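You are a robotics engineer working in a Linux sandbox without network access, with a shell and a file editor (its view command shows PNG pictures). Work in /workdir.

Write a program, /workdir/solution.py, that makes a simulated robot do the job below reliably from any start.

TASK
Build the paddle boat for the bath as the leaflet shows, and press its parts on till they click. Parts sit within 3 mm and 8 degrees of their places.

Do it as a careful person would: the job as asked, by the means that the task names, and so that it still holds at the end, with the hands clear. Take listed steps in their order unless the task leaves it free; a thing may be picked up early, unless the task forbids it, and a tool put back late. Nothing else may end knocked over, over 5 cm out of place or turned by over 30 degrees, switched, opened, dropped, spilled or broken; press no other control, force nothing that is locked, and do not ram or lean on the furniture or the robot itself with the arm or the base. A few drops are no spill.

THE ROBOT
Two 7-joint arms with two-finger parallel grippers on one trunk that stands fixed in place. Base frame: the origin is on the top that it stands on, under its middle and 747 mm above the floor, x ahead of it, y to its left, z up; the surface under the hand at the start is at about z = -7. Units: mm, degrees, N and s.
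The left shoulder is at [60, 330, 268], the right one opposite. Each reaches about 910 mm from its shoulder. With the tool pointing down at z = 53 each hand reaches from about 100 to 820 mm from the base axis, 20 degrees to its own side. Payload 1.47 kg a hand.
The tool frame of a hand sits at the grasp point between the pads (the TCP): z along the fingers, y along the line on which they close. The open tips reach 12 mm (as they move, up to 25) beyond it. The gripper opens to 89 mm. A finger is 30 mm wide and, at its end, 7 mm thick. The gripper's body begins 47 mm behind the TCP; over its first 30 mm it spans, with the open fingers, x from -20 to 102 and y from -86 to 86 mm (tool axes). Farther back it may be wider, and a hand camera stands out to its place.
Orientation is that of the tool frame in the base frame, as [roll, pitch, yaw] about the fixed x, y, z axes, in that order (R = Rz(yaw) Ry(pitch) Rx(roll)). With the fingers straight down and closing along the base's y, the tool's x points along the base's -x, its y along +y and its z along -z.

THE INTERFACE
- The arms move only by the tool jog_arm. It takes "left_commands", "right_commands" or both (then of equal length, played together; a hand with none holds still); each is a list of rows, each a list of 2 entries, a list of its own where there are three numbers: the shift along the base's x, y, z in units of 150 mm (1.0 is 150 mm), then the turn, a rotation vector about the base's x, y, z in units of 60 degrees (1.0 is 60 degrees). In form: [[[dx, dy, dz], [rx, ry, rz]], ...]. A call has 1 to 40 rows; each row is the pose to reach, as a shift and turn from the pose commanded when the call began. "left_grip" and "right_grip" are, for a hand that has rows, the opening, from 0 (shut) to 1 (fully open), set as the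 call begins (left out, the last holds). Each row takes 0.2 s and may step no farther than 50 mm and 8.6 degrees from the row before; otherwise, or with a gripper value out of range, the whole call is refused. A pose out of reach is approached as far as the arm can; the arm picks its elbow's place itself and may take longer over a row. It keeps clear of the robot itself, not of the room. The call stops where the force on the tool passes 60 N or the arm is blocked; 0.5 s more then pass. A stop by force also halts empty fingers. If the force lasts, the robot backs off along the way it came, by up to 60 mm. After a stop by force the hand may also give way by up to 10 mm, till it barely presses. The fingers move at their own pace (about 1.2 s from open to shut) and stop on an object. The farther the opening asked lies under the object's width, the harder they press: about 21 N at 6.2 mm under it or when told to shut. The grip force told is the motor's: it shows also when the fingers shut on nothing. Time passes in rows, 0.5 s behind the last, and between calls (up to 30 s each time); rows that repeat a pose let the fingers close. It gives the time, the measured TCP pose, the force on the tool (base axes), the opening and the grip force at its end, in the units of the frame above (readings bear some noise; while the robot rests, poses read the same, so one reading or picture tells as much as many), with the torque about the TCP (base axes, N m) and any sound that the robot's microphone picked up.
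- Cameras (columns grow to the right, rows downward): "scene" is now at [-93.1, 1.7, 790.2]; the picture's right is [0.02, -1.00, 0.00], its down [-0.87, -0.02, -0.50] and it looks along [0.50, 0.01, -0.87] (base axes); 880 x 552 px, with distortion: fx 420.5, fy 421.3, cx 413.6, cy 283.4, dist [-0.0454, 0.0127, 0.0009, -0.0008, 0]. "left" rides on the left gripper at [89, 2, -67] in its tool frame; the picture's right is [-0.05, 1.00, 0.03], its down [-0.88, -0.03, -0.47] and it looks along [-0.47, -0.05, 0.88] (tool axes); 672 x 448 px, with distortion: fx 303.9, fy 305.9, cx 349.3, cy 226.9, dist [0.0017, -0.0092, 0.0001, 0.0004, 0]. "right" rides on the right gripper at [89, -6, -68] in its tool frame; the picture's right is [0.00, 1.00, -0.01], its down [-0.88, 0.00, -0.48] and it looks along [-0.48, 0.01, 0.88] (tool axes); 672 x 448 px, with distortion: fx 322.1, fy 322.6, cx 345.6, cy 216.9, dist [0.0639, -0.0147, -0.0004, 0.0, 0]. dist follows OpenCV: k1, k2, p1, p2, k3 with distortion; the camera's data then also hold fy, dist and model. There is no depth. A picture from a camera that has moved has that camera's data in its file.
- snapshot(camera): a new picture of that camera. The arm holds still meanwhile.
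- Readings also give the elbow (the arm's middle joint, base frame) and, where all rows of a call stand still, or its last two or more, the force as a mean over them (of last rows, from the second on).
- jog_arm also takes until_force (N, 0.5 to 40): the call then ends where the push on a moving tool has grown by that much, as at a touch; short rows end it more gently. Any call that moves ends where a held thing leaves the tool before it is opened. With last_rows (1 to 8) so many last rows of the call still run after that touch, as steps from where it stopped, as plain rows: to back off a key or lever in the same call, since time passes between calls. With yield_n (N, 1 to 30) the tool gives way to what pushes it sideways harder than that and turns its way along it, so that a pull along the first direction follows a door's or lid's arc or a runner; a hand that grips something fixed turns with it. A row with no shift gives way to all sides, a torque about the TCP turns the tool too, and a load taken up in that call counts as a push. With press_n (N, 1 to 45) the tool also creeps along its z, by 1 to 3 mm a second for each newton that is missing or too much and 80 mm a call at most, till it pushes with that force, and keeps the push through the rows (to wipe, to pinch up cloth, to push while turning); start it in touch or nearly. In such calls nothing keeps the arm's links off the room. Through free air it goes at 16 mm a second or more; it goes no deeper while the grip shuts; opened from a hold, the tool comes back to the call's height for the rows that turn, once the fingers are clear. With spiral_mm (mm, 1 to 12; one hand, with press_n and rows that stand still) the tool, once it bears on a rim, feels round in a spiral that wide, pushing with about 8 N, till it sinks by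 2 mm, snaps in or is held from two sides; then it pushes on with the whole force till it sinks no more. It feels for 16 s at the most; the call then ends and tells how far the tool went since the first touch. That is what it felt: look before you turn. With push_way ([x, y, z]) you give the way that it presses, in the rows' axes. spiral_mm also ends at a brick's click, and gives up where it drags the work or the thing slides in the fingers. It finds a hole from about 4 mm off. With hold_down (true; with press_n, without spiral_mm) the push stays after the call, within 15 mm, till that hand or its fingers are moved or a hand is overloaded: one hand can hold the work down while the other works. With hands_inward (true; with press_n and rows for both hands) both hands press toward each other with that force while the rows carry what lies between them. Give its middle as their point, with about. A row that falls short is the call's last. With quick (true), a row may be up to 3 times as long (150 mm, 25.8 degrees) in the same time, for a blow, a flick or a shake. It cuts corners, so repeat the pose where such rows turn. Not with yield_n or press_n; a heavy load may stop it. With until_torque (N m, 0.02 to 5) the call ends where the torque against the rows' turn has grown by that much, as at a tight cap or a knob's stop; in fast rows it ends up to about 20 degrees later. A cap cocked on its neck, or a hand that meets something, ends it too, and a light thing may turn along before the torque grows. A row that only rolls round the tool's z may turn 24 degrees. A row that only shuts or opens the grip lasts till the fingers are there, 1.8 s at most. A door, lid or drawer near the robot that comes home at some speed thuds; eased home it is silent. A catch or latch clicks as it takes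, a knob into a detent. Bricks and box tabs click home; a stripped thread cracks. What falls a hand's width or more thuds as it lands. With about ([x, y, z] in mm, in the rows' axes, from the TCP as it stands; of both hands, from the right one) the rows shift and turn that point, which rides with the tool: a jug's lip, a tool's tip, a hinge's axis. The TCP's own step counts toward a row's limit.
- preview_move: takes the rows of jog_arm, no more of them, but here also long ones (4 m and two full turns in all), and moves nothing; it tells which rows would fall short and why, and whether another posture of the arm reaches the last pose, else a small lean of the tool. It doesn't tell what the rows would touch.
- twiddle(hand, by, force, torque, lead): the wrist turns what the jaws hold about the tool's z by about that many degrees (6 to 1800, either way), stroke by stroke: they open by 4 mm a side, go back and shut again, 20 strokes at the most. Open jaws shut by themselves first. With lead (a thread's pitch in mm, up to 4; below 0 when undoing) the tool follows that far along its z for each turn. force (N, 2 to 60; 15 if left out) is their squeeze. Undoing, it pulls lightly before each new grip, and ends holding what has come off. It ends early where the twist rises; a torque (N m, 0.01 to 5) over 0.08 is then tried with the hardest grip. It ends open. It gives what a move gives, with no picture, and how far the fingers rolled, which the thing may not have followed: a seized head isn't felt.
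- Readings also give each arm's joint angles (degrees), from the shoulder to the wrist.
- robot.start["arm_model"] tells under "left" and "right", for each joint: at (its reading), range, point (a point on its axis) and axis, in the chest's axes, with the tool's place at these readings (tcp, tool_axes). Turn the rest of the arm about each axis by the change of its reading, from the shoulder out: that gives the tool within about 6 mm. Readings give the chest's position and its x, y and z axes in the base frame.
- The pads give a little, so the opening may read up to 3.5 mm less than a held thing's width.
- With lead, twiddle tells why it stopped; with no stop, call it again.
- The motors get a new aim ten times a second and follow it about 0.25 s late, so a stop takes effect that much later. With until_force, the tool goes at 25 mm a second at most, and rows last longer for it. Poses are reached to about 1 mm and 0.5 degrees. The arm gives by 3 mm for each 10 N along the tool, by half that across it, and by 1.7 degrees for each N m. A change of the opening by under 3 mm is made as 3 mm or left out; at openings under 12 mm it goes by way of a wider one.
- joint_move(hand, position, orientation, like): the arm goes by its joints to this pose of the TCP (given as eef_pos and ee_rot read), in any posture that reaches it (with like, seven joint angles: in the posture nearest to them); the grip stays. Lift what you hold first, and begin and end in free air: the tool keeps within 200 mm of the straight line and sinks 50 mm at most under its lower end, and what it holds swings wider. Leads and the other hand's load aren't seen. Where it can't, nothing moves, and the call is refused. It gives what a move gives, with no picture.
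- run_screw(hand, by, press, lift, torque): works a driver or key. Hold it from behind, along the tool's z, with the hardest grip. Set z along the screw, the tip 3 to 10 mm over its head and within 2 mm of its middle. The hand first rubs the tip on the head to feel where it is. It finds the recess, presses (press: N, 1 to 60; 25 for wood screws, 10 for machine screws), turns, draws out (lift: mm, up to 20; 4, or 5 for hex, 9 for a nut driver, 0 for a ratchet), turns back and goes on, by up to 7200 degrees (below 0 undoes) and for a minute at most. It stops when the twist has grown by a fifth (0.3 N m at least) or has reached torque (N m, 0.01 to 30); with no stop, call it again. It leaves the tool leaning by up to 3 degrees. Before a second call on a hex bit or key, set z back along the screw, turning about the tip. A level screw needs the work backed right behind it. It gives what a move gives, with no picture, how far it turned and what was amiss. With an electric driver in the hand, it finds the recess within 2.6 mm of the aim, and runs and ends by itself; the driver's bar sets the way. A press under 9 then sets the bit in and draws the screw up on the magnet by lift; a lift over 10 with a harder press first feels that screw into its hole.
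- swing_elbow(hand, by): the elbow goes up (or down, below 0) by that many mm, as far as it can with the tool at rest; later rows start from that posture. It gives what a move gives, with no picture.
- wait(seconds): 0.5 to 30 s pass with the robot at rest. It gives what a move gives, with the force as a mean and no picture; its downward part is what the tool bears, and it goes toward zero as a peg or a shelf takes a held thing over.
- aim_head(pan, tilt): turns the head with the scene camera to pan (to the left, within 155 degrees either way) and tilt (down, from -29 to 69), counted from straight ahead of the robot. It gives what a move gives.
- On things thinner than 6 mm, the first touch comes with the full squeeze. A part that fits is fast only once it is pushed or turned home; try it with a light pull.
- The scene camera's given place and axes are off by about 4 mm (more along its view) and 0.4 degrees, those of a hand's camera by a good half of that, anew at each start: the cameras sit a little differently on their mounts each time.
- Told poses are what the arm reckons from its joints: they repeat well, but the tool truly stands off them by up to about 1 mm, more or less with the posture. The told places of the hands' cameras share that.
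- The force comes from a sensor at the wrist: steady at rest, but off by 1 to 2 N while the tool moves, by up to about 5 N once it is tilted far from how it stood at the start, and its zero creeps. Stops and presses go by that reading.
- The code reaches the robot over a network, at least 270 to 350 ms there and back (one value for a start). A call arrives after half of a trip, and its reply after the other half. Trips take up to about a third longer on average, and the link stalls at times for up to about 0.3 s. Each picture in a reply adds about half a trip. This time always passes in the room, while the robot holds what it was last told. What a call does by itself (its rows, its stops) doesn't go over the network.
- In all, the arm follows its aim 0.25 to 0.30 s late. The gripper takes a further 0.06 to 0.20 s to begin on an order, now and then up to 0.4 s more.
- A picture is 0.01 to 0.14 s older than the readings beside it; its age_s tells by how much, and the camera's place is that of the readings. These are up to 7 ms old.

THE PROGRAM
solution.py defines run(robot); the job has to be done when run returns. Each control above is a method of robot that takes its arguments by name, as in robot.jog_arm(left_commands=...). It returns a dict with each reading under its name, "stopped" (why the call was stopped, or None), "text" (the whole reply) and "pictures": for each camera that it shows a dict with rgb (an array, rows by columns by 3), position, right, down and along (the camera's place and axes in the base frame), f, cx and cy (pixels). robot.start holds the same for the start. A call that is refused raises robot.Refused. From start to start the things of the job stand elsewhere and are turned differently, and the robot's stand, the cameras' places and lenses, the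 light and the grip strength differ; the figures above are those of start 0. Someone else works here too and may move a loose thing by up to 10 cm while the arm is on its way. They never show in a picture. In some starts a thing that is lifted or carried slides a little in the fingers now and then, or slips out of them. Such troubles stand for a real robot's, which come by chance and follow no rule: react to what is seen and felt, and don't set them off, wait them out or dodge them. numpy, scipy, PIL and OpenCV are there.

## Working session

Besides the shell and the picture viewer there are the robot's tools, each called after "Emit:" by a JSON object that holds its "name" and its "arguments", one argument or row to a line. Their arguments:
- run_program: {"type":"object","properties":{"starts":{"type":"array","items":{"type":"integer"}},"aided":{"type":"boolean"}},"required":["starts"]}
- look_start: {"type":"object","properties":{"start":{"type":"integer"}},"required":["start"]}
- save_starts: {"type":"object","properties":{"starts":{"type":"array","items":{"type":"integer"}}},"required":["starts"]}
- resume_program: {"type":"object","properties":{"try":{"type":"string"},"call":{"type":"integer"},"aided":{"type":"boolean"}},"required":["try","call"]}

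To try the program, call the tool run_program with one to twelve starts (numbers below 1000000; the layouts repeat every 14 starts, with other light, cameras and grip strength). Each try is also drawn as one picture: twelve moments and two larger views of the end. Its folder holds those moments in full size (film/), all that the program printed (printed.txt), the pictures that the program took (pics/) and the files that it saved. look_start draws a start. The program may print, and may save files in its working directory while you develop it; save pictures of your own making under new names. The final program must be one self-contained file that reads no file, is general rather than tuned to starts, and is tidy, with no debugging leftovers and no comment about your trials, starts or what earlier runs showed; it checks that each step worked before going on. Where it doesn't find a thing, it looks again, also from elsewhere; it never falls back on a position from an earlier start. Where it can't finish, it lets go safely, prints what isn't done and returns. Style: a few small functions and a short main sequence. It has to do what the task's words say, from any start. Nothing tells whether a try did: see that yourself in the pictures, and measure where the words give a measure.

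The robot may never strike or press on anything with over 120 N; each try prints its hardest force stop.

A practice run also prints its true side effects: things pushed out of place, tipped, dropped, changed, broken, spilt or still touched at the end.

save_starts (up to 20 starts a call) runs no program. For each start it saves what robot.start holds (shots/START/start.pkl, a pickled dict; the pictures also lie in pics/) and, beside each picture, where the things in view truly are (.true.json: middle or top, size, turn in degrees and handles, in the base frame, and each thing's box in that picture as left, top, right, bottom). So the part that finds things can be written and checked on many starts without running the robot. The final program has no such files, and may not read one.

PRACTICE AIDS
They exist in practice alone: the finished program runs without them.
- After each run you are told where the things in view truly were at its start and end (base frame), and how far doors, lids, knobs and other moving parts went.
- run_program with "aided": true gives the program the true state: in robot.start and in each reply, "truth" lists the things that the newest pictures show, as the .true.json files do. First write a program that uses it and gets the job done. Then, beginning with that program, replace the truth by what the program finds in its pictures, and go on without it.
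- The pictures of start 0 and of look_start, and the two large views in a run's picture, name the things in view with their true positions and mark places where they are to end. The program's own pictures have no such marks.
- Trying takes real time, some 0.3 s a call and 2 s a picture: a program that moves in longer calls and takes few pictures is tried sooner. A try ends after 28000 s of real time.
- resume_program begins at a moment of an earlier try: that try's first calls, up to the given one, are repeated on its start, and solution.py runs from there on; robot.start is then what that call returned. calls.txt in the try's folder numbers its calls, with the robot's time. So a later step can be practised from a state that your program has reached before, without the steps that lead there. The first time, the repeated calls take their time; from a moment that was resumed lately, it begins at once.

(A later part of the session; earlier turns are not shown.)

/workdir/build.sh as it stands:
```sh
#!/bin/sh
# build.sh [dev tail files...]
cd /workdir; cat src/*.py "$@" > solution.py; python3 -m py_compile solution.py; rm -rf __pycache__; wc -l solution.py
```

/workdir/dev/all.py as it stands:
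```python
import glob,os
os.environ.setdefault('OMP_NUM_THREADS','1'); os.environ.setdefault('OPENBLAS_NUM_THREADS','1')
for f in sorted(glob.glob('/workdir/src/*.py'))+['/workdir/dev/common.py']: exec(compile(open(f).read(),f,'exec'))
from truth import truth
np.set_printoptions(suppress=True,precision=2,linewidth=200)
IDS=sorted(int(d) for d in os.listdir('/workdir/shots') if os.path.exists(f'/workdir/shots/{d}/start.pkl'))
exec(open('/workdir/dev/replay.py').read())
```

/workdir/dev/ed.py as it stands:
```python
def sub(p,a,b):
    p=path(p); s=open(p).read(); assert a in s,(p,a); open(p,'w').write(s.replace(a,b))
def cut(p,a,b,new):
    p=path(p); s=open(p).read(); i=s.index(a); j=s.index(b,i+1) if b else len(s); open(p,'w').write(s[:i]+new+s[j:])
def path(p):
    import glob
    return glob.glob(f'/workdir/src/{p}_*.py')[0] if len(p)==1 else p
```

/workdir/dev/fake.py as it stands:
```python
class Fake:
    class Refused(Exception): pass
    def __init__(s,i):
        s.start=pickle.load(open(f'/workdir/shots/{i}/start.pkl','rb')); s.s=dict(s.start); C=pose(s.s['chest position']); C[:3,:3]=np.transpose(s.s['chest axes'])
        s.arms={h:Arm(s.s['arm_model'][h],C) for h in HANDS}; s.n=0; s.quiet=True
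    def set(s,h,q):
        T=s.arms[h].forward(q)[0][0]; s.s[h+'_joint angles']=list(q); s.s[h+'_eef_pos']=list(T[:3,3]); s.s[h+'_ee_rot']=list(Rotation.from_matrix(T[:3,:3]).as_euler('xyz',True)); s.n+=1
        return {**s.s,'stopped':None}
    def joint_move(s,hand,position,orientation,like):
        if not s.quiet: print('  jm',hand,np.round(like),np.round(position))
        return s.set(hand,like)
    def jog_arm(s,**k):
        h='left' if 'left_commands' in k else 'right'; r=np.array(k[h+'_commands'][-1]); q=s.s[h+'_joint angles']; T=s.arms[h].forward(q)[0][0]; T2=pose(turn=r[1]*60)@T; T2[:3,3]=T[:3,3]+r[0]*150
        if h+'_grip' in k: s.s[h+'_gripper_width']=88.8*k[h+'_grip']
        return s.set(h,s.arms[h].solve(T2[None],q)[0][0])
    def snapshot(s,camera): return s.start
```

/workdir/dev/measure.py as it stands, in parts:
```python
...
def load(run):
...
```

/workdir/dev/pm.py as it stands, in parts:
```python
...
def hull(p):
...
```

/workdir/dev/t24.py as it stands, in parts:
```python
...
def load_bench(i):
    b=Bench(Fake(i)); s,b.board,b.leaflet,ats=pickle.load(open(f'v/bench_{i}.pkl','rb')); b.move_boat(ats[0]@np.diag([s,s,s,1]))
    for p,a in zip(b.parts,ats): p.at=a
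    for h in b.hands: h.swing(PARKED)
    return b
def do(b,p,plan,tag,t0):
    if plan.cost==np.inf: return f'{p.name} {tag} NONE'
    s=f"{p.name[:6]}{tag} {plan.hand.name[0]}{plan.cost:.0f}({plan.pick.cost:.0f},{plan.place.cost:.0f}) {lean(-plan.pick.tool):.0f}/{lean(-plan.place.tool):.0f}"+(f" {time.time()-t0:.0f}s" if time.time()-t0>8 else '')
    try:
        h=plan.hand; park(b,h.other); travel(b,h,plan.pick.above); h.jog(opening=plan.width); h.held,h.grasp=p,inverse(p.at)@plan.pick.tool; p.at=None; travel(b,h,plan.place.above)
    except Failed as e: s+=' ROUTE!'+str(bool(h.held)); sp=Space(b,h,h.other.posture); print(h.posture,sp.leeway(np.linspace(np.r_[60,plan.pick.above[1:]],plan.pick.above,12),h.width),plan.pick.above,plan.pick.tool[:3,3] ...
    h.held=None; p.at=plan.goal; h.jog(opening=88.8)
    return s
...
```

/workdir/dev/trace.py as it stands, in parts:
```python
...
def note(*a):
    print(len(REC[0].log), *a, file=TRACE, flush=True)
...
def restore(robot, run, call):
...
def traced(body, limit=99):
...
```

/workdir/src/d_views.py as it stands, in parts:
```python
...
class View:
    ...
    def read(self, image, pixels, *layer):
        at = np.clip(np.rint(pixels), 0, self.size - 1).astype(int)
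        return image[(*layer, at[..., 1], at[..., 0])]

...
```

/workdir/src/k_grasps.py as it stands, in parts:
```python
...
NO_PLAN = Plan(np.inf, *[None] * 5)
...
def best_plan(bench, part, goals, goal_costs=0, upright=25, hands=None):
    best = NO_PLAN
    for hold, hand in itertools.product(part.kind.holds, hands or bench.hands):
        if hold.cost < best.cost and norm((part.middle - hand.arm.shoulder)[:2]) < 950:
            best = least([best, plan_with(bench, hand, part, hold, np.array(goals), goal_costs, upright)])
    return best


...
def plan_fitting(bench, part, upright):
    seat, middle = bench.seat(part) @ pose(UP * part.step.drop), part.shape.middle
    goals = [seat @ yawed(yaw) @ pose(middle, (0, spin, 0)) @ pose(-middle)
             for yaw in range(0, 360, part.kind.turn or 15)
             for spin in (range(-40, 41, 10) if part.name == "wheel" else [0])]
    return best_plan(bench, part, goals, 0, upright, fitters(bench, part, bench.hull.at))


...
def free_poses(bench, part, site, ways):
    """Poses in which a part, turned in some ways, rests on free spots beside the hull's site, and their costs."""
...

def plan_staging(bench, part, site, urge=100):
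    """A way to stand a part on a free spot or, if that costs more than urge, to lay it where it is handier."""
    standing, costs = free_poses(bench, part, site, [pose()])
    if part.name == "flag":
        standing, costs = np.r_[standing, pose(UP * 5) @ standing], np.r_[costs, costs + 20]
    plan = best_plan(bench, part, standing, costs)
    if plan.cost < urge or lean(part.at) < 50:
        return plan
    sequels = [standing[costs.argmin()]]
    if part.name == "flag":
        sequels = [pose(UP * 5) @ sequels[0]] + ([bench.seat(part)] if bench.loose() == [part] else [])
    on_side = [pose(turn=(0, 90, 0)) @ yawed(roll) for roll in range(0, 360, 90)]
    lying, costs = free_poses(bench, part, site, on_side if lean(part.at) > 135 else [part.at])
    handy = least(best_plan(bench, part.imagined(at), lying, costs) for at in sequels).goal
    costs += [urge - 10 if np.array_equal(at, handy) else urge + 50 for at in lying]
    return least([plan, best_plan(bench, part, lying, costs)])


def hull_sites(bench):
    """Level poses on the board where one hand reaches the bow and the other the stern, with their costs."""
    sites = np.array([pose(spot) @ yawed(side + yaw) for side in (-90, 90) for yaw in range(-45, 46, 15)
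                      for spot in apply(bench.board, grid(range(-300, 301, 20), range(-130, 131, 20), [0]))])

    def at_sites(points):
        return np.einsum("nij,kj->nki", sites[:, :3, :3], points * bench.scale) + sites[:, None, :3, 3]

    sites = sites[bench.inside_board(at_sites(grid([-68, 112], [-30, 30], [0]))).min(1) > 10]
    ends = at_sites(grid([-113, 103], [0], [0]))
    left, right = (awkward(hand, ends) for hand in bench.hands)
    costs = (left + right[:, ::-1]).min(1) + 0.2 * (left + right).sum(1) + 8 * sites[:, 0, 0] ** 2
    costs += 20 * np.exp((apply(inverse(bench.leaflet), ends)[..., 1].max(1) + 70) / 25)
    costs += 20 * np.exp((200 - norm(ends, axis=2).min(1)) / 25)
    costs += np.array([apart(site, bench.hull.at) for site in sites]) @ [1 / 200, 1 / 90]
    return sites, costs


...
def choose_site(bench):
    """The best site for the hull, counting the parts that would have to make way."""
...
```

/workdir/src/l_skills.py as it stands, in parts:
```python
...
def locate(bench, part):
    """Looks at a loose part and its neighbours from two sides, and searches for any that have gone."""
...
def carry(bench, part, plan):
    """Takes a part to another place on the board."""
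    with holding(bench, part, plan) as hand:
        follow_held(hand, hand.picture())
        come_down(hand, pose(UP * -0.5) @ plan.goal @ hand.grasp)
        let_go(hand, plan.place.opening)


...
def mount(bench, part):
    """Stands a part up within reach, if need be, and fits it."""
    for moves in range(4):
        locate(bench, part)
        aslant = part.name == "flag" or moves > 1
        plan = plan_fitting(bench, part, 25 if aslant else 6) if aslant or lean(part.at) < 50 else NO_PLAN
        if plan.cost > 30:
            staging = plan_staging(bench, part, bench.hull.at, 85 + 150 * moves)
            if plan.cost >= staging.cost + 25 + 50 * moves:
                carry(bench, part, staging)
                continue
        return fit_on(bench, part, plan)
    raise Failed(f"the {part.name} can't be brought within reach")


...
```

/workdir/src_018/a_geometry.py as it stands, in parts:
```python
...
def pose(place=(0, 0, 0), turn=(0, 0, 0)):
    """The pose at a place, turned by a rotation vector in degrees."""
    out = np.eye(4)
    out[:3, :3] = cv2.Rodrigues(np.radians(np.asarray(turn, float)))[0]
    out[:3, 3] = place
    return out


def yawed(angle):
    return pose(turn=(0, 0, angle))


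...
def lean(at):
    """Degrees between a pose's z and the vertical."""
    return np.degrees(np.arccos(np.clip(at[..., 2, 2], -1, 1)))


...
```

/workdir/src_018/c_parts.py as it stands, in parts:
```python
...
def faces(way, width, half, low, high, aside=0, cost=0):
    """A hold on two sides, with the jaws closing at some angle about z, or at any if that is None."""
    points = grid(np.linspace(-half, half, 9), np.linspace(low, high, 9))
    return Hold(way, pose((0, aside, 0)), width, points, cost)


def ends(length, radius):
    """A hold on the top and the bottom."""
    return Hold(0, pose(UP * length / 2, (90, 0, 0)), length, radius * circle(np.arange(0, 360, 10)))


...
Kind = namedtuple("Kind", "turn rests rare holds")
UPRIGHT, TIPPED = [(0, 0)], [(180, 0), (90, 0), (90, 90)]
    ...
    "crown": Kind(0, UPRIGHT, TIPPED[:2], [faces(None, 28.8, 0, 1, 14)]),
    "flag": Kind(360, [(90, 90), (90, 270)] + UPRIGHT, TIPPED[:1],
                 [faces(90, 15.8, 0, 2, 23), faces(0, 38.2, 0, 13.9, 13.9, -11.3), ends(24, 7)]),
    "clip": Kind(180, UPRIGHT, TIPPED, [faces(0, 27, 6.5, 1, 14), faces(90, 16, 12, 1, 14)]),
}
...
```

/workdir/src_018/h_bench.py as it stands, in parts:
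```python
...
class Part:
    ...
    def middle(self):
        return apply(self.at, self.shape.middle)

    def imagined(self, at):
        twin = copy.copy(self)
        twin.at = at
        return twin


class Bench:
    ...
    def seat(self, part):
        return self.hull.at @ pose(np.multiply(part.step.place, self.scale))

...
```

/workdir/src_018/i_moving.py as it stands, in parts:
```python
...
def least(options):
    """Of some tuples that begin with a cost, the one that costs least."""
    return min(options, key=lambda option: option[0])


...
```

```bash
cd /workdir && cat v/t24a.txt; cat dev/tail_x.py dev/recorder.py; python3 - <<'E'
import pickle
for r in ('017_start0','017_start19','017_start25','017_start27'):
    print(r,list(pickle.load(open(f'/workdir/runs/{r}/states.pkl','rb'))))
E
grep -h "flag" runs/0*/trace.txt | grep -E "TAKE" | head -40; ls runs; df -h /workdir | tail -1
```

```text
_slide = slide_on
RNG = np.random.default_rng(1)
def slide_on(hand, tool, step):
    _slide(hand, tool if step.drop else pose([*(1.8 * circle([RNG.uniform(0, 360)])[0]), 0]) @ tool, step)


import pickle, time


class Recorder:
    def __init__(self, robot):
        self._r, self.start, self.Refused, self.log, self.spent = robot, robot.start, robot.Refused, [], {}

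    def __getattr__(self, name):
        def call(**k):
            t0 = time.time()
            try:
                reply = getattr(self._r, name)(**k)
            except self._r.Refused as e:
                self.log.append((name, k, str(e)))
                raise
            self.log.append((name, k, {**self.strip(reply), 'wall': time.time() - t0}))
            return reply
        return call

    def strip(self, reply):
        r = dict(reply)
        r['pictures'] = {c: {k: v for k, v in p.items() if k != 'rgb'} for c, p in reply.get('pictures', {}).items()}
        return r

    def save(self):
        pickle.dump((self.strip(self.start), self.log), open('log.pkl', 'wb'))
017_start0 [64, 95, 121, 149, 177, 204, 230, 258, 268]
017_start19 [63, 159, 184, 222, 247, 282, 338, 394, 440, 482, 510, 534, 575, 601, 657, 695, 724, 751, 830, 908, 987]
017_start25 [65, 91, 140, 164, 190, 214, 232, 249, 266, 276, 293]
017_start27 [66, 139, 165, 204, 227, 280, 293, 311, 329, 341, 359]
67 TAKE flag right cost 1004 (0,1) lean 0/0 w 25.4 [439.9 -54.6  14.8] L90 -> [270.6   9.3  14.5] L90 t 120.0
86 TAKE flag left cost 1003 (1,1) lean 2/2 w 25.4 [256.1  18.7  15.5] L89 -> [270.5   9.3  14.5] L89 t 164.3
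751 TAKE flag left cost 76 (12,33) lean 40/50 w 40.6 [439.8 -54.7  14.8] L90 -> [289.1  12.8 118.4] L0 t 1458.1
787 TAKE flag right cost 144 (2,0) lean 3/3 w 25.5 [447.  -63.7  10. ] L90 -> [499.6 -23.7  20.1] L90 t 1536.0
806 TAKE flag right cost 295 (0,1) lean 7/7 w 25.5 [485.9 -31.4  13.6] L89 -> [485.6 -15.7  14.6] L89 t 1583.5
822 TAKE flag left cost 446 (0,0) lean 4/4 w 25.5 [484.6 -33.5  11.7] L91 -> [485.6 -15.7  14.1] L91 t 1623.1
841 TAKE flag left cost 596 (1,1) lean 4/4 w 25.5 [484.9 -33.3  12.4] L92 -> [485.7 -15.7  14.4] L92 t 1669.8
865 TAKE flag right cost 145 (0,0) lean 2/2 w 25.5 [485.4 -33.4  12.6] L92 -> [485.6 -15.6  14.2] L92 t 1720.8
884 TAKE flag right cost 295 (1,1) lean 4/4 w 25.5 [485.3 -33.7  11.4] L91 -> [485.6 -15.7  14. ] L91 t 1763.4
900 TAKE flag left cost 446 (0,0) lean 4/4 w 25.5 [485.4 -32.5  11.6] L91 -> [485.6 -15.7  14.1] L91 t 1800.8
919 TAKE flag left cost 596 (0,0) lean 4/4 w 25.5 [484.6 -33.5  12.5] L92 -> [485.6 -15.7  14.4] L92 t 1846.3
695 TAKE flag left cost 87 (47,9) lean 48/40 w 39.7 [378.6 262.4   7.3] L88 -> [463.7 169.1 108.6] L0 t 1421.7
821 TAKE flag left cost 79 (39,8) lean 47/40 w 35.7 [684.4  36.5  12.8] L87 -> [462.2  58.1 103.3] L0 t 1715.2
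699 TAKE flag left cost 134 (23,17) lean 30/30 w 24.5 [196.2 367.4  13.2] L89 -> [373.6 467.9  13.1] L89 t 1477.7
729 TAKE flag left cost 174 (5,1) lean 40/40 w 24.5 [197.8 369.2  11. ] L90 -> [323.2 514.1  13.1] L90 t 1550.1
756 TAKE flag left cost 176 (14,2) lean 32/32 w 24.5 [198.4 369.7  11.2] L92 -> [354.7 440.2  14.1] L92 t 1611.7
774 TAKE flag left cost 311 (2,1) lean 1/1 w 24.5 [363.3 454.1  11.5] L91 -> [350.5 463.4  13.7] L91 t 1655.7
792 TAKE flag left cost 448 (2,1) lean 3/3 w 24.5 [363.8 454.6  11. ] L92 -> [349.2 446.7  13.9] L92 t 1698.6
810 TAKE flag left cost 601 (1,1) lean 2/2 w 24.5 [364.6 452.9  11. ] L91 -> [347.6 455.   13.7] L91 t 1741.4
835 TAKE flag left cost 152 (2,2) lean 13/13 w 24.5 [364.1 454.3  10.7] L91 -> [347.6 455.2  13.4] L91 t 1802.0
852 TAKE flag left cost 311 (3,1) lean 17/17 w 24.5 [363.6 453.8  10.6] L90 -> [365.7 470.5  13.1] L90 t 1842.7
870 TAKE flag left cost 446 (1,1) lean 7/7 w 24.5 [364.2 454.3  10.5] L90 -> [365.9 470.4  13.1] L90 t 1888.0
888 TAKE flag left cost 607 (4,1) lean 4/4 w 24.5 [364.2 454.5  11.1] L93 -> [349.1 447.1  14.3] L93 t 1928.1
913 TAKE flag left cost 147 (2,1) lean 3/3 w 24.5 [364.4 453.5  10.6] L90 -> [367.9 510.8  13.1] L90 t 1992.0
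931 TAKE flag left cost 316 (1,1) lean 14/14 w 24.5 [369.4 526.6  10.5] L90 -> [368.1 510.8  13.2] L90 t 2034.0
949 TAKE flag left cost 455 (2,1) lean 7/7 w 24.5 [370.4 527.6  10.5] L90 -> [356.  536.8  13.2] L90 t 2076.4
967 TAKE flag left cost 596 (1,1) lean 4/4 w 24.5 [369.4 527.4  10.6] L91 -> [354.8 520.1  13.4] L91 t 2120.8
992 TAKE flag left cost 154 (2,1) lean 9/9 w 24.5 [370.  527.   11.1] L92 -> [356.  536.7  13.8] L92 t 2182.7
1010 TAKE flag left cost 317 (1,1) lean 4/4 w 24.5 [369.6 527.4  11.2] L93 -> [354.9 520.1  14.5] L93 t 2225.0
1028 TAKE flag left cost 450 (2,2) lean 12/12 w 24.5 [370.5 526.8  11.5] L94 -> [360.5 513.6  14.6] L94 t 2268.0
1046 TAKE flag left cost 618 (13,2) lean 32/32 w 24.5 [369.6 527.2  10.9] L91 -> [353.1 528.5  13.7] L91 t 2310.0
002_start15
003_start15
004_start15
005_start8
007_start12
008_start2
008_start20
009_start13
009_start4
010_start0
010_start1
010_start10
010_start11
010_start12
010_start2
010_start3
010_start5
010_start6
010_start7
010_start8
011_start1
011_start2
012_start1
013_start1
014_start1
014_start4
015_start16
015_start27
016_start19
016_start34
017_start0
017_start19
017_start25
017_start27
018_start0
/dev/vda        252G  2.8G   79G   4% /
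```

```bash
cd /workdir && for f in $(grep -l "TAKE flag.* w \(39\|40\|35\)" runs/0*/trace.txt); do echo $f; grep -A16 "TAKE flag.* w \(39\|40\|35\)" $f | cut -c1-200; done; cat v/t24a.txt
```

```text
runs/014_start1/trace.txt
751 TAKE flag left cost 76 (12,33) lean 40/50 w 40.6 [439.8 -54.7  14.8] L90 -> [289.1  12.8 118.4] L0 t 1458.1
753    grip_part flag 0.73 [ 0.6 -0.   0. ] [0. 0. 0.] err [0.5 0.2 0.8] lean 90/90
760    follow_held flag 0.61 [-3.8  0.4 -1.1] [ 1.5 -5.3 -1.6] err [-1.   1.7 -3.5] lean 0/6
760    fit_hull hull 0.00 [0. 0. 0.] [0. 0. 0.] err [-0.8 -3.4  0.1] lean 0/0
760 FAILED the boat has moved ['mount', 'fit_on', 'take_aim']
764      jog l [ -0.   -0.  -75.1] [0 0 0] -> [445.8 -53.4  39.7] F [1.1 0.2 0.9] 17.2  stopped in row 16 (left hand): the force
774    fit_hull hull 0.66 [ 0.3  4.  -0.8] [0.1 0.5 0.4] err [-0.2  0.5 -0.7] lean 0/0
774 CHECKPOINT flag
779    settle flag 0.10 [ 0.5  1.9 -0.2] [ 3.   0.8 -7.5] err [-4.  10.3  6.6] lean 84/90
787 TAKE flag right cost 144 (2,0) lean 3/3 w 25.5 [447.  -63.7  10. ] L90 -> [499.6 -23.7  20.1] L90 t 1536.0
792    grip_part flag 0.69 [-0.2  0.1  0. ] [0. 0. 0.] err [-0.2  0.4  1. ] lean 90/90
798    follow_held flag 0.89 [-0.3 -0.   0.9] [ 0.1  0.2 -0.1] err [0.5 0.  0.4] lean 90/90
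799      jog r [ -0.9  -0.  -76.1] [ 0.1 -0.1  0.1] -> [496.9 -36.5  41.6] F [ 0.6  0.6 -0.3] 25.2  stopped in row 16 (right hand): the forc
806    settle flag 0.59 [ 0.8  1.4 -5.2] [ 2.1  9.8 -1.2] err [0.9 0.6 1.6] lean 89/90
806 TAKE flag right cost 295 (0,1) lean 7/7 w 25.5 [485.9 -31.4  13.6] L89 -> [485.6 -15.7  14.6] L89 t 1583.5
808    grip_part flag 0.75 [ 0.3 -0.1  0. ] [-0.  0.  0.] err [1.2 0.4 1.6] lean 89/90
814    follow_held flag 0.85 [-0.4 -0.3  0.9] [ 0.1 -1.2  0.4] err [0.3 0.9 1.8] lean 89/90
runs/014_start4/trace.txt
695 TAKE flag left cost 87 (47,9) lean 48/40 w 39.7 [378.6 262.4   7.3] L88 -> [463.7 169.1 108.6] L0 t 1421.7
697    grip_part flag 0.78 [-1.2 -0.2  0. ] [-0. -0. -0.] err [-1.6  0.2  0.3] lean 88/90
704    follow_held flag 0.82 [-2.1 -0.9  1.7] [0.4 0.8 0.4] err [-1.   1.2 -1.2] lean 0/1
704    fit_hull hull 0.77 [-1.7  0.2  0. ] [ 0.   0.  -0.2] err [-1.9 -0.2  0.3] lean 0/0
704    take_aim mast 0.78 [ 0.2  0.3 -0.2] [0. 0. 0.] err [-1.5  0.2  0.1] lean 0/0
706    follow_held flag 0.78 [-0.8  0.   0.8] [ 0.  -0.1 -0.1] err [-1.1 -1.5 -1. ] lean 0/1
706    fit_hull hull 0.65 [-0. -0.  0.] [0. 0. 0.] err [-1.9 -0.2  0.3] lean 0/0
706    take_aim mast 0.78 [ 0.2  0.3 -0.1] [0. 0. 0.] err [-1.7  0.2  0.1] lean 0/0
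706    aim [446.3 189.6 129.5]
708      jog l [ -0.1  -0.4 -14.5] [-0.1  0.3 -0.3] -> [446.8 189.7 139.8] F [0.7 1.4 1.1] 39.3  stopped in row 6 (left hand): the force 
711      jog l [ -0.2   0.7 -14.5] [-0.3  0.4 -0.1] -> [446.6 190.7 140. ] F [0.7 1.6 1.1] 39.3  stopped in row 6 (left hand): the force 
714      jog l [  0.1   0.3 -13.4] [-0.1 -0.4 -0. ] -> [447.4 187.8 138.5] F [0.9 1.4 1. ] 39.3  stopped in row 7 (left hand): the force 
717      jog l [ -0.   1. -14.] [-0.   0.3  0. ] -> [448.1 189.4 139.7] F [0.9 2.2 0.6] 39.3  stopped in row 5 (left hand): the force 
720      jog l [ -0.2   0.4 -13.4] [0.2 0.  0.1] -> [445.5 190.1 140. ] F [0.3 2.  1.2] 39.3  stopped in row 6 (left hand): the force 
723      jog l [  0.6   0.8 -13.8] [0.2 0.  0.1] -> [447.5 190.8 140.1] F [0.6 1.6 0.9] 39.3  stopped in row 6 (left hand): the force 
726      jog l [ -0.2  -0.7 -13.8] [-0.2 -0.3  0.2] -> [446.  188.5 139.9] F [0.4 1.9 0.6] 39.3  stopped in row 6 (left hand): the force 
729      jog l [  0.1  -0.7 -13.6] [-0.  -0.   0.1] -> [448.3 188.1 138.7] F [0.6 1.6 0.7] 39.3  stopped in row 7 (left hand): the force 
runs/015_start16/trace.txt
821 TAKE flag left cost 79 (39,8) lean 47/40 w 35.7 [684.4  36.5  12.8] L87 -> [462.2  58.1 103.3] L0 t 1715.2
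824    grip_part flag 0.83 [-0.4 -0.2  0. ] [0. 0. 0.] err [-1.   0.4  0.8] lean 87/90
830    follow_held flag 0.58 [ 0.3 -0.2  0. ] [ 0.  -0.   0.3] err [-0.7 -0.4  0.7] lean 0/3
830    fit_boat hull 0.66 [ 0.4 -0.1  0. ] [ 0. -0.  0.] err [ 0.3  0.7 -0.9] lean 0/0
832    follow_held flag 0.64 [0.7 0.2 0. ] [-0.   0.  -1.2] err [-1.2 -0.7  1. ] lean 0/3
832    fit_boat hull 0.57 [0.2 0.1 0. ] [ 0.  -0.  -0.1] err [ 0.6  0.8 -0.9] lean 0/0
832    aim [446.5  43.  125. ]
834      jog l [ -0.2   0.2 -14.3] [ 0.1  0.2 -0.3] -> [446.4  42.6 134.4] F [-0.1  0.6 -0.4] 35.7  stopped in row 5 (left hand): the force 
837      jog l [ -0.2  -0.1 -14. ] [ 0.1 -0.3  0.2] -> [445.7  42.4 133.9] F [ 0.1  1.  -0.3] 35.7  stopped in row 7 (left hand): the force 
840      jog l [  0.2  -0.5 -13.8] [ 0.  -0.1  0.1] -> [446.8  43.2 134.5] F [ 0.   0.3 -0.5] 35.7  stopped in row 6 (left hand): the force 
843      jog l [  0.3  -0.1 -14.3] [-0.   0.1 -0. ] -> [446.6  43.8 133.7] F [ 0.2  0.3 -0.3] 35.7  stopped in row 7 (left hand): the force 
846      jog l [  0.3   0.2 -13.4] [-0.1 -0.   0. ] -> [446.8  41.7 135. ] F [0.3 0.6 0.4] 35.7  stopped in row 6 (left hand): the force 
849      jog l [ -0.3   0.2 -14. ] [-0.   0.1 -0. ] -> [445.5  43.6 127.3] F [ 0.4  0.3 -0.3] 35.7  stopped in row 10 (left hand): the force
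850      jog l [ 0.  0. -2.] [0. 0. 0.] -> [445.7  43.3 127.2] F [-0.7  1.   3.5] 35.7  
851      jog l [-0.9  1.1 -3.2] [-0.3 -0.3 -0.6] -> [445.4  43.7 126.9] F [-0.2 -0.3  6.9] 35.7  
852      jog l [-0.7  0.5 -4.1] [0.3 0.8 0.4] -> [445.6  43.2 126.9] F [-0.3  1.2 13.3] 35.7  
856    HOME
```

```bash
cd /workdir && python3 - <<'E'
exec(open('dev/ed.py').read())
cut('c','    "flag": Kind(','    "clip": Kind(','''    "flag": Kind(360, [(90, 0), (90, 96), (90, 264)] + UPRIGHT, TIPPED[:1], [faces(90, 15.8, 0, 2, 23), ends(24, 7)]),
''')
cut('k','def plan_staging','def hull_sites','''def plan_staging(bench, part, site, urge=100):
    """A way to stand a part on a free spot or, if that costs more than urge, to lay it where it is handier.

    The flag is laid with its pennant up, so that the fingers can get at its tube.
    """
    standing, costs = free_poses(bench, part, site, [pose()])
    plan, upright = best_plan(bench, part, standing, costs), part.imagined(standing[costs.argmin()])
    if plan.cost < urge or lean(part.at) < 50:
        return plan
    on_side = [pose(turn=(0, 90, 0)) @ yawed(roll) for roll in range(0, 360, 90)]
    ways = on_side if lean(part.at) > 135 else [part.at] + on_side[:part.name == "flag"]
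    lying, costs = free_poses(bench, part, site, ways)
    handy = best_plan(bench, upright, lying, costs).goal
    costs += [urge - 10 if np.array_equal(at, handy) else urge + 50 for at in lying]
    costs += 100 * (part.name == "flag") * (1 + lying[:, 2, 0])
    return least([plan, best_plan(bench, part, lying, costs)])


''')
sub('l','''        aslant = part.name == "flag" or moves > 1
        plan = plan_fitting(bench, part, 25 if aslant else 6) if aslant or lean(part.at) < 50 else NO_PLAN''','''        aslant = moves > 1
        plan = plan_fitting(bench, part, 25 if aslant else 6) if aslant or lean(part.at) < 50 else NO_PLAN''')
sub('l','for moves in range(4):','for moves in range(5):')
E
cat > dev/t52.py <<'E'
__name__='x'; exec(open('dev/t24.py').read())
for i in map(int,sys.argv[1:]):
    b=load_bench(i); site=choose_site(b); b.hull.at=site; out=[f'== {i}']
    for p in b.parts[1:-1]: p.at=b.seat(p); p.mounted=True
    p=b.parts[-1]; out.append(str(p.middle.round()))
    for k in range(5):
        t0=time.time(); A=k>1; plan=plan_fitting(b,p,25 if A else 6) if A or lean(p.at)<50 else NO_PLAN
        if plan.cost>30:
            st=plan_staging(b,p,site,85+150*k)
            if plan.cost>=st.cost+25+50*k:
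                out.append(do(b,p,st,'~'+(f'[{plan.cost:.0f}]' if plan.cost<1e9 else ''),t0))
                if st.cost==np.inf: break
                out.append(str(p.at[2,:3].round(1))); continue
        out.append(do(b,p,plan,'',t0)); break
    print('; '.join(out),flush=True)
E
cat v/t24a.txt; timeout 500 python3 dev/t52.py 0 5 1
```

```text
== 0; [614. 136.   8.]; flag~ l139(9,23) 19/70; [-1.  0.  0.]; flag~ r46(16,2) 60/30; [0. 0. 1.]; flag l9(0,1) 0/0
== 5; [195. 367.  12.]; flag~ l277(16,1) 31/31; [0.  1.  0.1]; flag~ l355(26,15) 22/70; [-1.  0.  0.]; flag l46(8,10) 30/60
== 1; [440. -55.  12.]; flag~ l249(1,0) 2/2; [ 0.  1. -0.]; flag~ r337(15,9) 21/70; [-1.  0.  0.]; flag~ l50(11,8) 50/40; [0. 0. 1.]; flag l9(0,1) 0/0
```

```bash
cd /workdir && cat > dev/tail_x.py <<'E'
def body(robot):
    b = restore(robot, '017_start0', 64); p = b.parts[-1]; site = choose_site(b)
    for k in range(4):
        locate(b, p); note('FLAG', p.at[2, :3] * 100, p.middle, [t for t in robot.log[-1][2].get('truth', []) if 'flag' in t['name']])
        if lean(p.at) < 20: break
        carry(b, p, plan_staging(b, p, site, 85 + 150 * k))
run = traced(body)
E
./build.sh dev/recorder.py dev/trace.py dev/tail_x.py; pgrep -af t24; cat v/t24a.txt
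```

```text
1930 solution.py
== 11 site [303. 156.] 60 4s; wheel~ l19(1,0) 10/10; hull l15(4,2) 30/30; ballas l15(2,4) 0/0; cabin l7(0,2) 0/0; wheel l8(0,1) 10/0; clip~[139] l110(25,1) 40/40; clip r28(5,5) 10/10; clip~[116] l88(9,1) 40/40; clip r28(5,5) 10/10; vent~ l45(8,0) 53/30; vent l16(1,6) 0/0; vent~ l93(1,1) 3/3 12s; vent~ l29(4,1) 47/40; vent l15(0,4) 0/0; stack~ l24(2,2) 30/60; stack l7(0,1) 0/0; wheelh l7(0,3) 1/0; ring l78(23,5) 29/30; crown l17(3,4) 0/0; roof l17(3,2) 10/0; duck~ l71(32,6) 28/70; duck l13(0,5) 0/0; mast~ l38(9,3) 34/60; mast r6(0,0) 0/0 19s; flag~ l92(2,1) 2/2 10s; flag r83(25,10) 70/20 115
```

Emit:
{"name": "resume_program", "arguments": {
  "try": "017_start0",
  "call": 64,
  "aided": true
}}

```text
start 0: the program crashed; ended at 187 s after 32 calls; force stops 0; side effects: none; picture: runs/019_start0/film.png
truly, at the start (base frame, mm): boat hull middle [538.0, 41.0, 24.0], turned 6.0 degrees; ballast block middle [341.0, 202.0, 16.0], turned -59.0 degrees; paddle wheel middle [956.0, 172.0, 23.0], turned 23.0 degrees; life ring middle [348.0, 84.0, 6.0], turned 77.0 degrees; boat cabin middle [440.0, -142.0, 14.0], turned -138.0 degrees; axle clip middle [682.0, 171.0, 8.0], turned 159.0 degrees; axle clip middle [727.0, -9.0, 8.0], turned 28.0 degrees; deck vent middle [857.0, 8.0, 10.0], turned -135.0 degrees; deck vent middle [694.0, 100.0, 11.0], turned 111.0 degrees; wheelhouse middle [87.0, 63.0, 10.0], turned -175.0 degrees; smokestack middle [184.0, 64.0, 12.0], turned -68.0 degrees; wheelhouse roof middle [304.0, -184.0, 1.0], turned -11.0 degrees; smokestack crown middle [288.0, 107.0, 8.0], turned -180.0 degrees; duck captain middle [699.0, 227.0, 12.0], turned -111.0 degrees; boat mast middle [761.0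, 237.0, 8.0], turned -167.0 degrees; boat flag middle [614.0, 135.0, 8.0], turned -110.0 degrees
truly, at the end (base frame, mm): boat hull middle [538.0, 41.0, 24.0], turned 6.0 degrees; ballast block middle [341.0, 202.0, 16.0], turned -59.0 degrees; paddle wheel middle [956.0, 172.0, 23.0], turned 23.0 degrees; life ring middle [348.0, 84.0, 6.0], turned 77.0 degrees; boat cabin middle [440.0, -142.0, 14.0], turned -138.0 degrees; axle clip middle [682.0, 171.0, 8.0], turned 159.0 degrees; axle clip middle [727.0, -9.0, 8.0], turned 28.0 degrees; deck vent middle [857.0, 8.0, 10.0], turned -135.0 degrees; deck vent middle [694.0, 100.0, 11.0], turned 111.0 degrees; wheelhouse middle [87.0, 63.0, 10.0], turned -175.0 degrees; smokestack middle [184.0, 64.0, 12.0], turned -68.0 degrees; wheelhouse roof middle [304.0, -184.0, 1.0], turned -11.0 degrees; smokestack crown middle [288.0, 107.0, 8.0], turned -180.0 degrees; duck captain middle [699.0, 227.0, 12.0], turned -111.0 degrees; boat mast middle [761.0, 237.0, 8.0], turned -167.0 degrees; boat flag middle [295.0, -40.0, 20.0], turned 121.0 degrees
83 it found no way there; nothing moved
96 no free way for the left arm
wall 85 cpu 10
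Traceback (most recent call last):
  File "solution.py", line 1918, in go
    body(robot)
    ~~~~^^^^^^^
  File "solution.py", line 1927, in body
    locate(b, p); note('FLAG', p.at[2, :3] * 100, p.middle, [t for t in robot.log[-1][2].get('truth', []) if 'flag' in t['name']])
    ~~~~~~^^^^^^
  File "solution.py", line 1503, in locate
    views = look_round(bench, place, 200, 2)
  File "solution.py", line 1087, in look_round
    views.append(look_at(bench, point, distance, unlike=[view.eye for view in views]))
                 ~~~~~~~^^^^^^^^^^^^^^^^^^^^^^^^^^^^^^^^^^^^^^^^^^^^^^^^^^^^^^^^^^^^^
  File "solution.py", line 1080, in look_at
    travel(bench, hand, posture)
    ~~~~~~^^^^^^^^^^^^^^^^^^^^^^
  File "solution.py", line 1046, in travel
    for start, stop in itertools.pairwise(route(bench, hand, goal)):
                                          ~~~~~^^^^^^^^^^^^^^^^^^^
  File "solution.py", line 1040, in route
    raise Failed(f"no free way for the {hand.name} arm")
<run_path>.Failed: no free way for the left arm
```

```bash
cd /workdir && cat runs/019_start0/trace.txt | cut -c1-330; ls runs/019_start0/pics; cat dev/replay.py; python3 - <<'E'
import pickle, numpy as np
np.set_printoptions(suppress=True,precision=1,linewidth=200)
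s,log=pickle.load(open('/workdir/runs/019_start0/log.pkl','rb'))
for i,(n,a,r) in enumerate(log):
    if i>=70 and n!='snapshot':
        print(i+1,n,a.get('hand',''),np.array(a.get('like',[])),'|', r if isinstance(r,str) else (r['left_eef_pos'],r['left_joint angles'],r['left_gripper_width'],r['stopped']))
E
```

```text
68    settle vent 0.70 [ 0.7 -0.3 -1.4] [-3.2  1.9 -1.8] err [-0.1  0.6 -0.6] lean 84/83
68 FLAG [ -0.3 100.   -2.6] [613.9 135.5   8.4] [{'name': 'boat flag', 'centre': [614.0, 135.0, 8.0], 'size': [40.0, 17.0, 25.0], 'yaw': -110.0, 'tilt': 90, 'foot_top_z': [0.0, 17.0]}]
68 TAKE flag left cost 205 (8,27) lean 20/70 w 25.2 [613.9 135.5   8.4] L92 -> [300.6 -50.3   8.1] L90 t 132.2
73    grip_part flag 0.69 [0.2 0.2 0. ] [0. 0. 0.] err [0.1 0.8 0.4] lean 92/90
83 FAILED it found no way there; nothing moved ['holding', 'travel', 'swing', 'call']
90    follow_held flag 0.66 [ 1.2 -0.   0. ] [ 0.  -0.  -0.2] err [-0.8 -0.9  0.2] lean 90/90
96 FAILED no free way for the left arm ['look_round', 'look_at', 'travel', 'route']
083_right.json
083_right.png
086_right.json
086_right.png
088_right.json
088_right.png
094_left.json
094_left.png
114_left.json
114_left.png
def load_log(run):
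    d=f'/workdir/runs/{run}'; start,log=pickle.load(open(d+'/log.pkl','rb'))
    for c,p in start['pictures'].items(): p['rgb']=cv2.imread(f'{d}/pics/000_{c}.png')[...,::-1]
    files=sorted([f for f in glob.glob(d+'/pics/*.png') if not os.path.basename(f).startswith('000')],key=lambda f:int(os.path.basename(f).split('_')[0]))
    snaps=[l for l in log if l[0]=='snapshot']
    assert len(files)==len(snaps),(len(files),len(snaps))
    for f,l in zip(files,snaps): l[2]['file']=f
    return start,log
def with_rgb(reply):
    return {**reply,'pictures':{c:{**p,'rgb':cv2.imread(reply['file'])[...,::-1]} for c,p in reply['pictures'].items()}}
def load_views(run,which=None):
    """bench with calibrated hands and the views of a run"""
    start,log=load_log(run); R=types.SimpleNamespace(start=start); b=Bench(R); V=[]; n=0
    for k,(name,a,reply) in enumerate(log):
        if isinstance(reply,str): continue
        if name=='snapshot':
            if which is None or n in which:
                R.snapshot=lambda camera:with_rgb(reply); v=b.hands[HANDS.index(a['camera'])].picture(); v.truth=reply.get('truth',[]); v.call=k+1; v.n=n; V.append(v)
            n+=1
        else: b.hands[0].readings.update(reply)
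    return b,V
def all_truth(V):
    out=[]
    for v in V[::-1]:
        for t in v.truth:
            if 'centre' in t and not any(o['name']==t['name'] and norm(np.subtract(o['centre'],t['centre']))<20 for o in out): out.append(t)
    return out
class End(BaseException): pass
class Replay:
    class Refused(Exception): pass
    def __init__(s,run,stop=None): s.start,s.log=load_log(run); s.k=0; s.stop=stop or len(s.log)
    def __getattr__(s,name):
        def call(**k):
            if s.k>=s.stop: raise End()
            n,a,reply=s.log[s.k]; s.k+=1
            if n!=name or set(a)!=set(k): print('DIVERGED at',s.k,n,a,name,k); raise End()
            if isinstance(reply,str): raise s.Refused(reply)
            return with_rgb(reply) if n=='snapshot' else reply
        return call
def restore(b,run,call=None):
    S=pickle.load(open(f'/workdir/runs/{run}/states.pkl','rb')); k=max([c for c in S if call is None or c<=call] or [min(S)])
    s,b.board,b.leaflet,parts,hands=S[k]; b.move_boat(parts[0][0]@np.diag([s/b.scale]*3+[1]))
    for p,(a,m) in zip(b.parts,parts): p.at,p.mounted=a,m
    for h,v in zip(b.hands,hands): h.told_mount,h.mount,h.tint=v
def view_at(run,call,cache={}):
    if run not in cache: cache[run]=load_log(run)
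    start,log=cache[run]; R=types.SimpleNamespace(start=start); b=Bench(R); restore(b,run,call)
    for n,a,r in log[:call]:
        if n!='snapshot' and not isinstance(r,str): b.hands[0].readings.update(r)
    n,a,r=log[call-1]; R.snapshot=lambda camera:with_rgb(r); v=b.hands[HANDS.index(a['camera'])].picture(); v.truth=r.get('truth',[]); return b,v
def snaps_before(run,call,n):
    return [k+1 for k,l in enumerate(pickle.load(open(f'/workdir/runs/{run}/log.pkl','rb'))[1][:call]) if l[0]=='snapshot'][-n:]
71 joint_move left [-14.   -0.5  -0.2  96.5  10.3  75.5  37.8] | ([566.5, 415.9, 374.2], [-16.9, -0.2, 2.9, 96.0, 10.1, 75.7, 38.1], 88.8, None)
72 joint_move left [11.9 30.5  0.4 97.1 24.  55.9 68.8] | ([615.8, 140.6, 107.6], [12.1, 30.7, 0.2, 96.6, 24.1, 56.3, 68.9], 88.8, None)
74 jog_arm  [] | ([615.2, 140.8, 107.6], [12.1, 30.5, 0.2, 96.9, 24.2, 56.0, 68.9], 41.5, None)
75 jog_arm  [] | ([615.0, 141.5, 32.2], [11.7, 37.9, 1.3, 98.3, 26.4, 47.8, 65.0], 41.5, None)
76 jog_arm  [] | ([615.8, 141.5, 32.1], [11.7, 37.9, 1.3, 98.5, 26.3, 47.3, 64.4], 41.5, None)
77 jog_arm  [] | ([615.8, 141.6, 32.2], [11.7, 37.8, 1.3, 98.5, 26.3, 47.3, 64.5], 25.2, None)
78 jog_arm  [] | ([615.7, 141.6, 32.2], [11.7, 37.8, 1.3, 98.5, 26.3, 47.3, 64.5], 25.2, None)
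79 jog_arm  [] | ([615.2, 141.9, 106.9], [12.1, 30.4, 0.2, 97.3, 24.1, 55.6, 68.2], 25.2, None)
80 joint_move left [11.8 27.3  0.2 95.3 22.8 60.4 70.3] | ([614.5, 142.0, 146.6], [12.2, 27.2, -0.2, 95.5, 23.1, 60.3, 70.2], 25.2, None)
81 joint_move left [ 11.9  26.   21.9 104.4 -21.   84.1 108.3] | ([452.6, 158.1, 111.2], [13.5, 25.7, 19.9, 104.4, -20.2, 83.8, 107.8], 25.2, None)
82 joint_move left [ 12.   24.7  43.6 113.5 -64.8 107.8 146.3] | ([466.5, 168.5, 211.2], [11.1, 25.4, 44.8, 113.1, -65.2, 108.6, 146.5], 25.2, None)
83 joint_move left [ 51.2  41.4  43.3 112.5 -71.6 107.6 158.8] | it found no way there; nothing moved
84 jog_arm  [] | ([447.7, 123.5, 192.8], [16.7, 28.2, 45.8, 113.3, -66.7, 108.6, 148.5], 25.2, None)
85 jog_arm  [] | ([422.2, 79.7, 175.2], [21.7, 32.4, 48.0, 112.7, -68.7, 110.3, 151.4], 25.2, None)
86 jog_arm  [] | ([392.6, 40.5, 156.0], [27.7, 35.5, 48.4, 112.6, -70.2, 110.4, 153.5], 25.2, None)
87 jog_arm  [] | ([357.6, 4.7, 138.7], [33.9, 38.6, 48.8, 112.3, -71.6, 111.0, 155.3], 25.2, None)
88 jog_arm  [] | ([317.7, -25.4, 119.8], [39.5, 42.2, 50.1, 112.5, -73.7, 112.1, 158.0], 25.2, None)
89 jog_arm  [] | ([273.7, -51.4, 100.7], [108.9, 33.8, -23.2, 115.5, -47.1, 79.3, 145.0], 25.2, None)
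91 jog_arm  [] | ([273.2, -51.9, 26.3], [106.7, 45.2, -20.9, 111.7, -45.7, 74.5, 150.2], 25.2, None)
92 jog_arm  [] | ([273.2, -51.8, 26.3], [106.8, 45.0, -20.9, 112.1, -46.0, 74.2, 150.2], 25.2, None)
93 jog_arm  [] | ([273.2, -51.8, 26.2], [106.8, 45.1, -20.9, 112.0, -46.0, 74.2, 150.2], 41.5, None)
94 jog_arm  [] | ([273.2, -51.8, 26.2], [106.8, 45.1, -20.9, 112.0, -46.0, 74.2, 150.2], 41.5, None)
95 jog_arm  [] | ([273.2, -50.9, 97.6], [108.2, 34.0, -22.3, 115.7, -47.7, 79.3, 145.3], 41.5, None)
96 jog_arm  [] | ([273.5, -51.0, 97.6], [108.2, 34.1, -22.2, 115.6, -47.7, 79.4, 145.1], 88.8, None)
```

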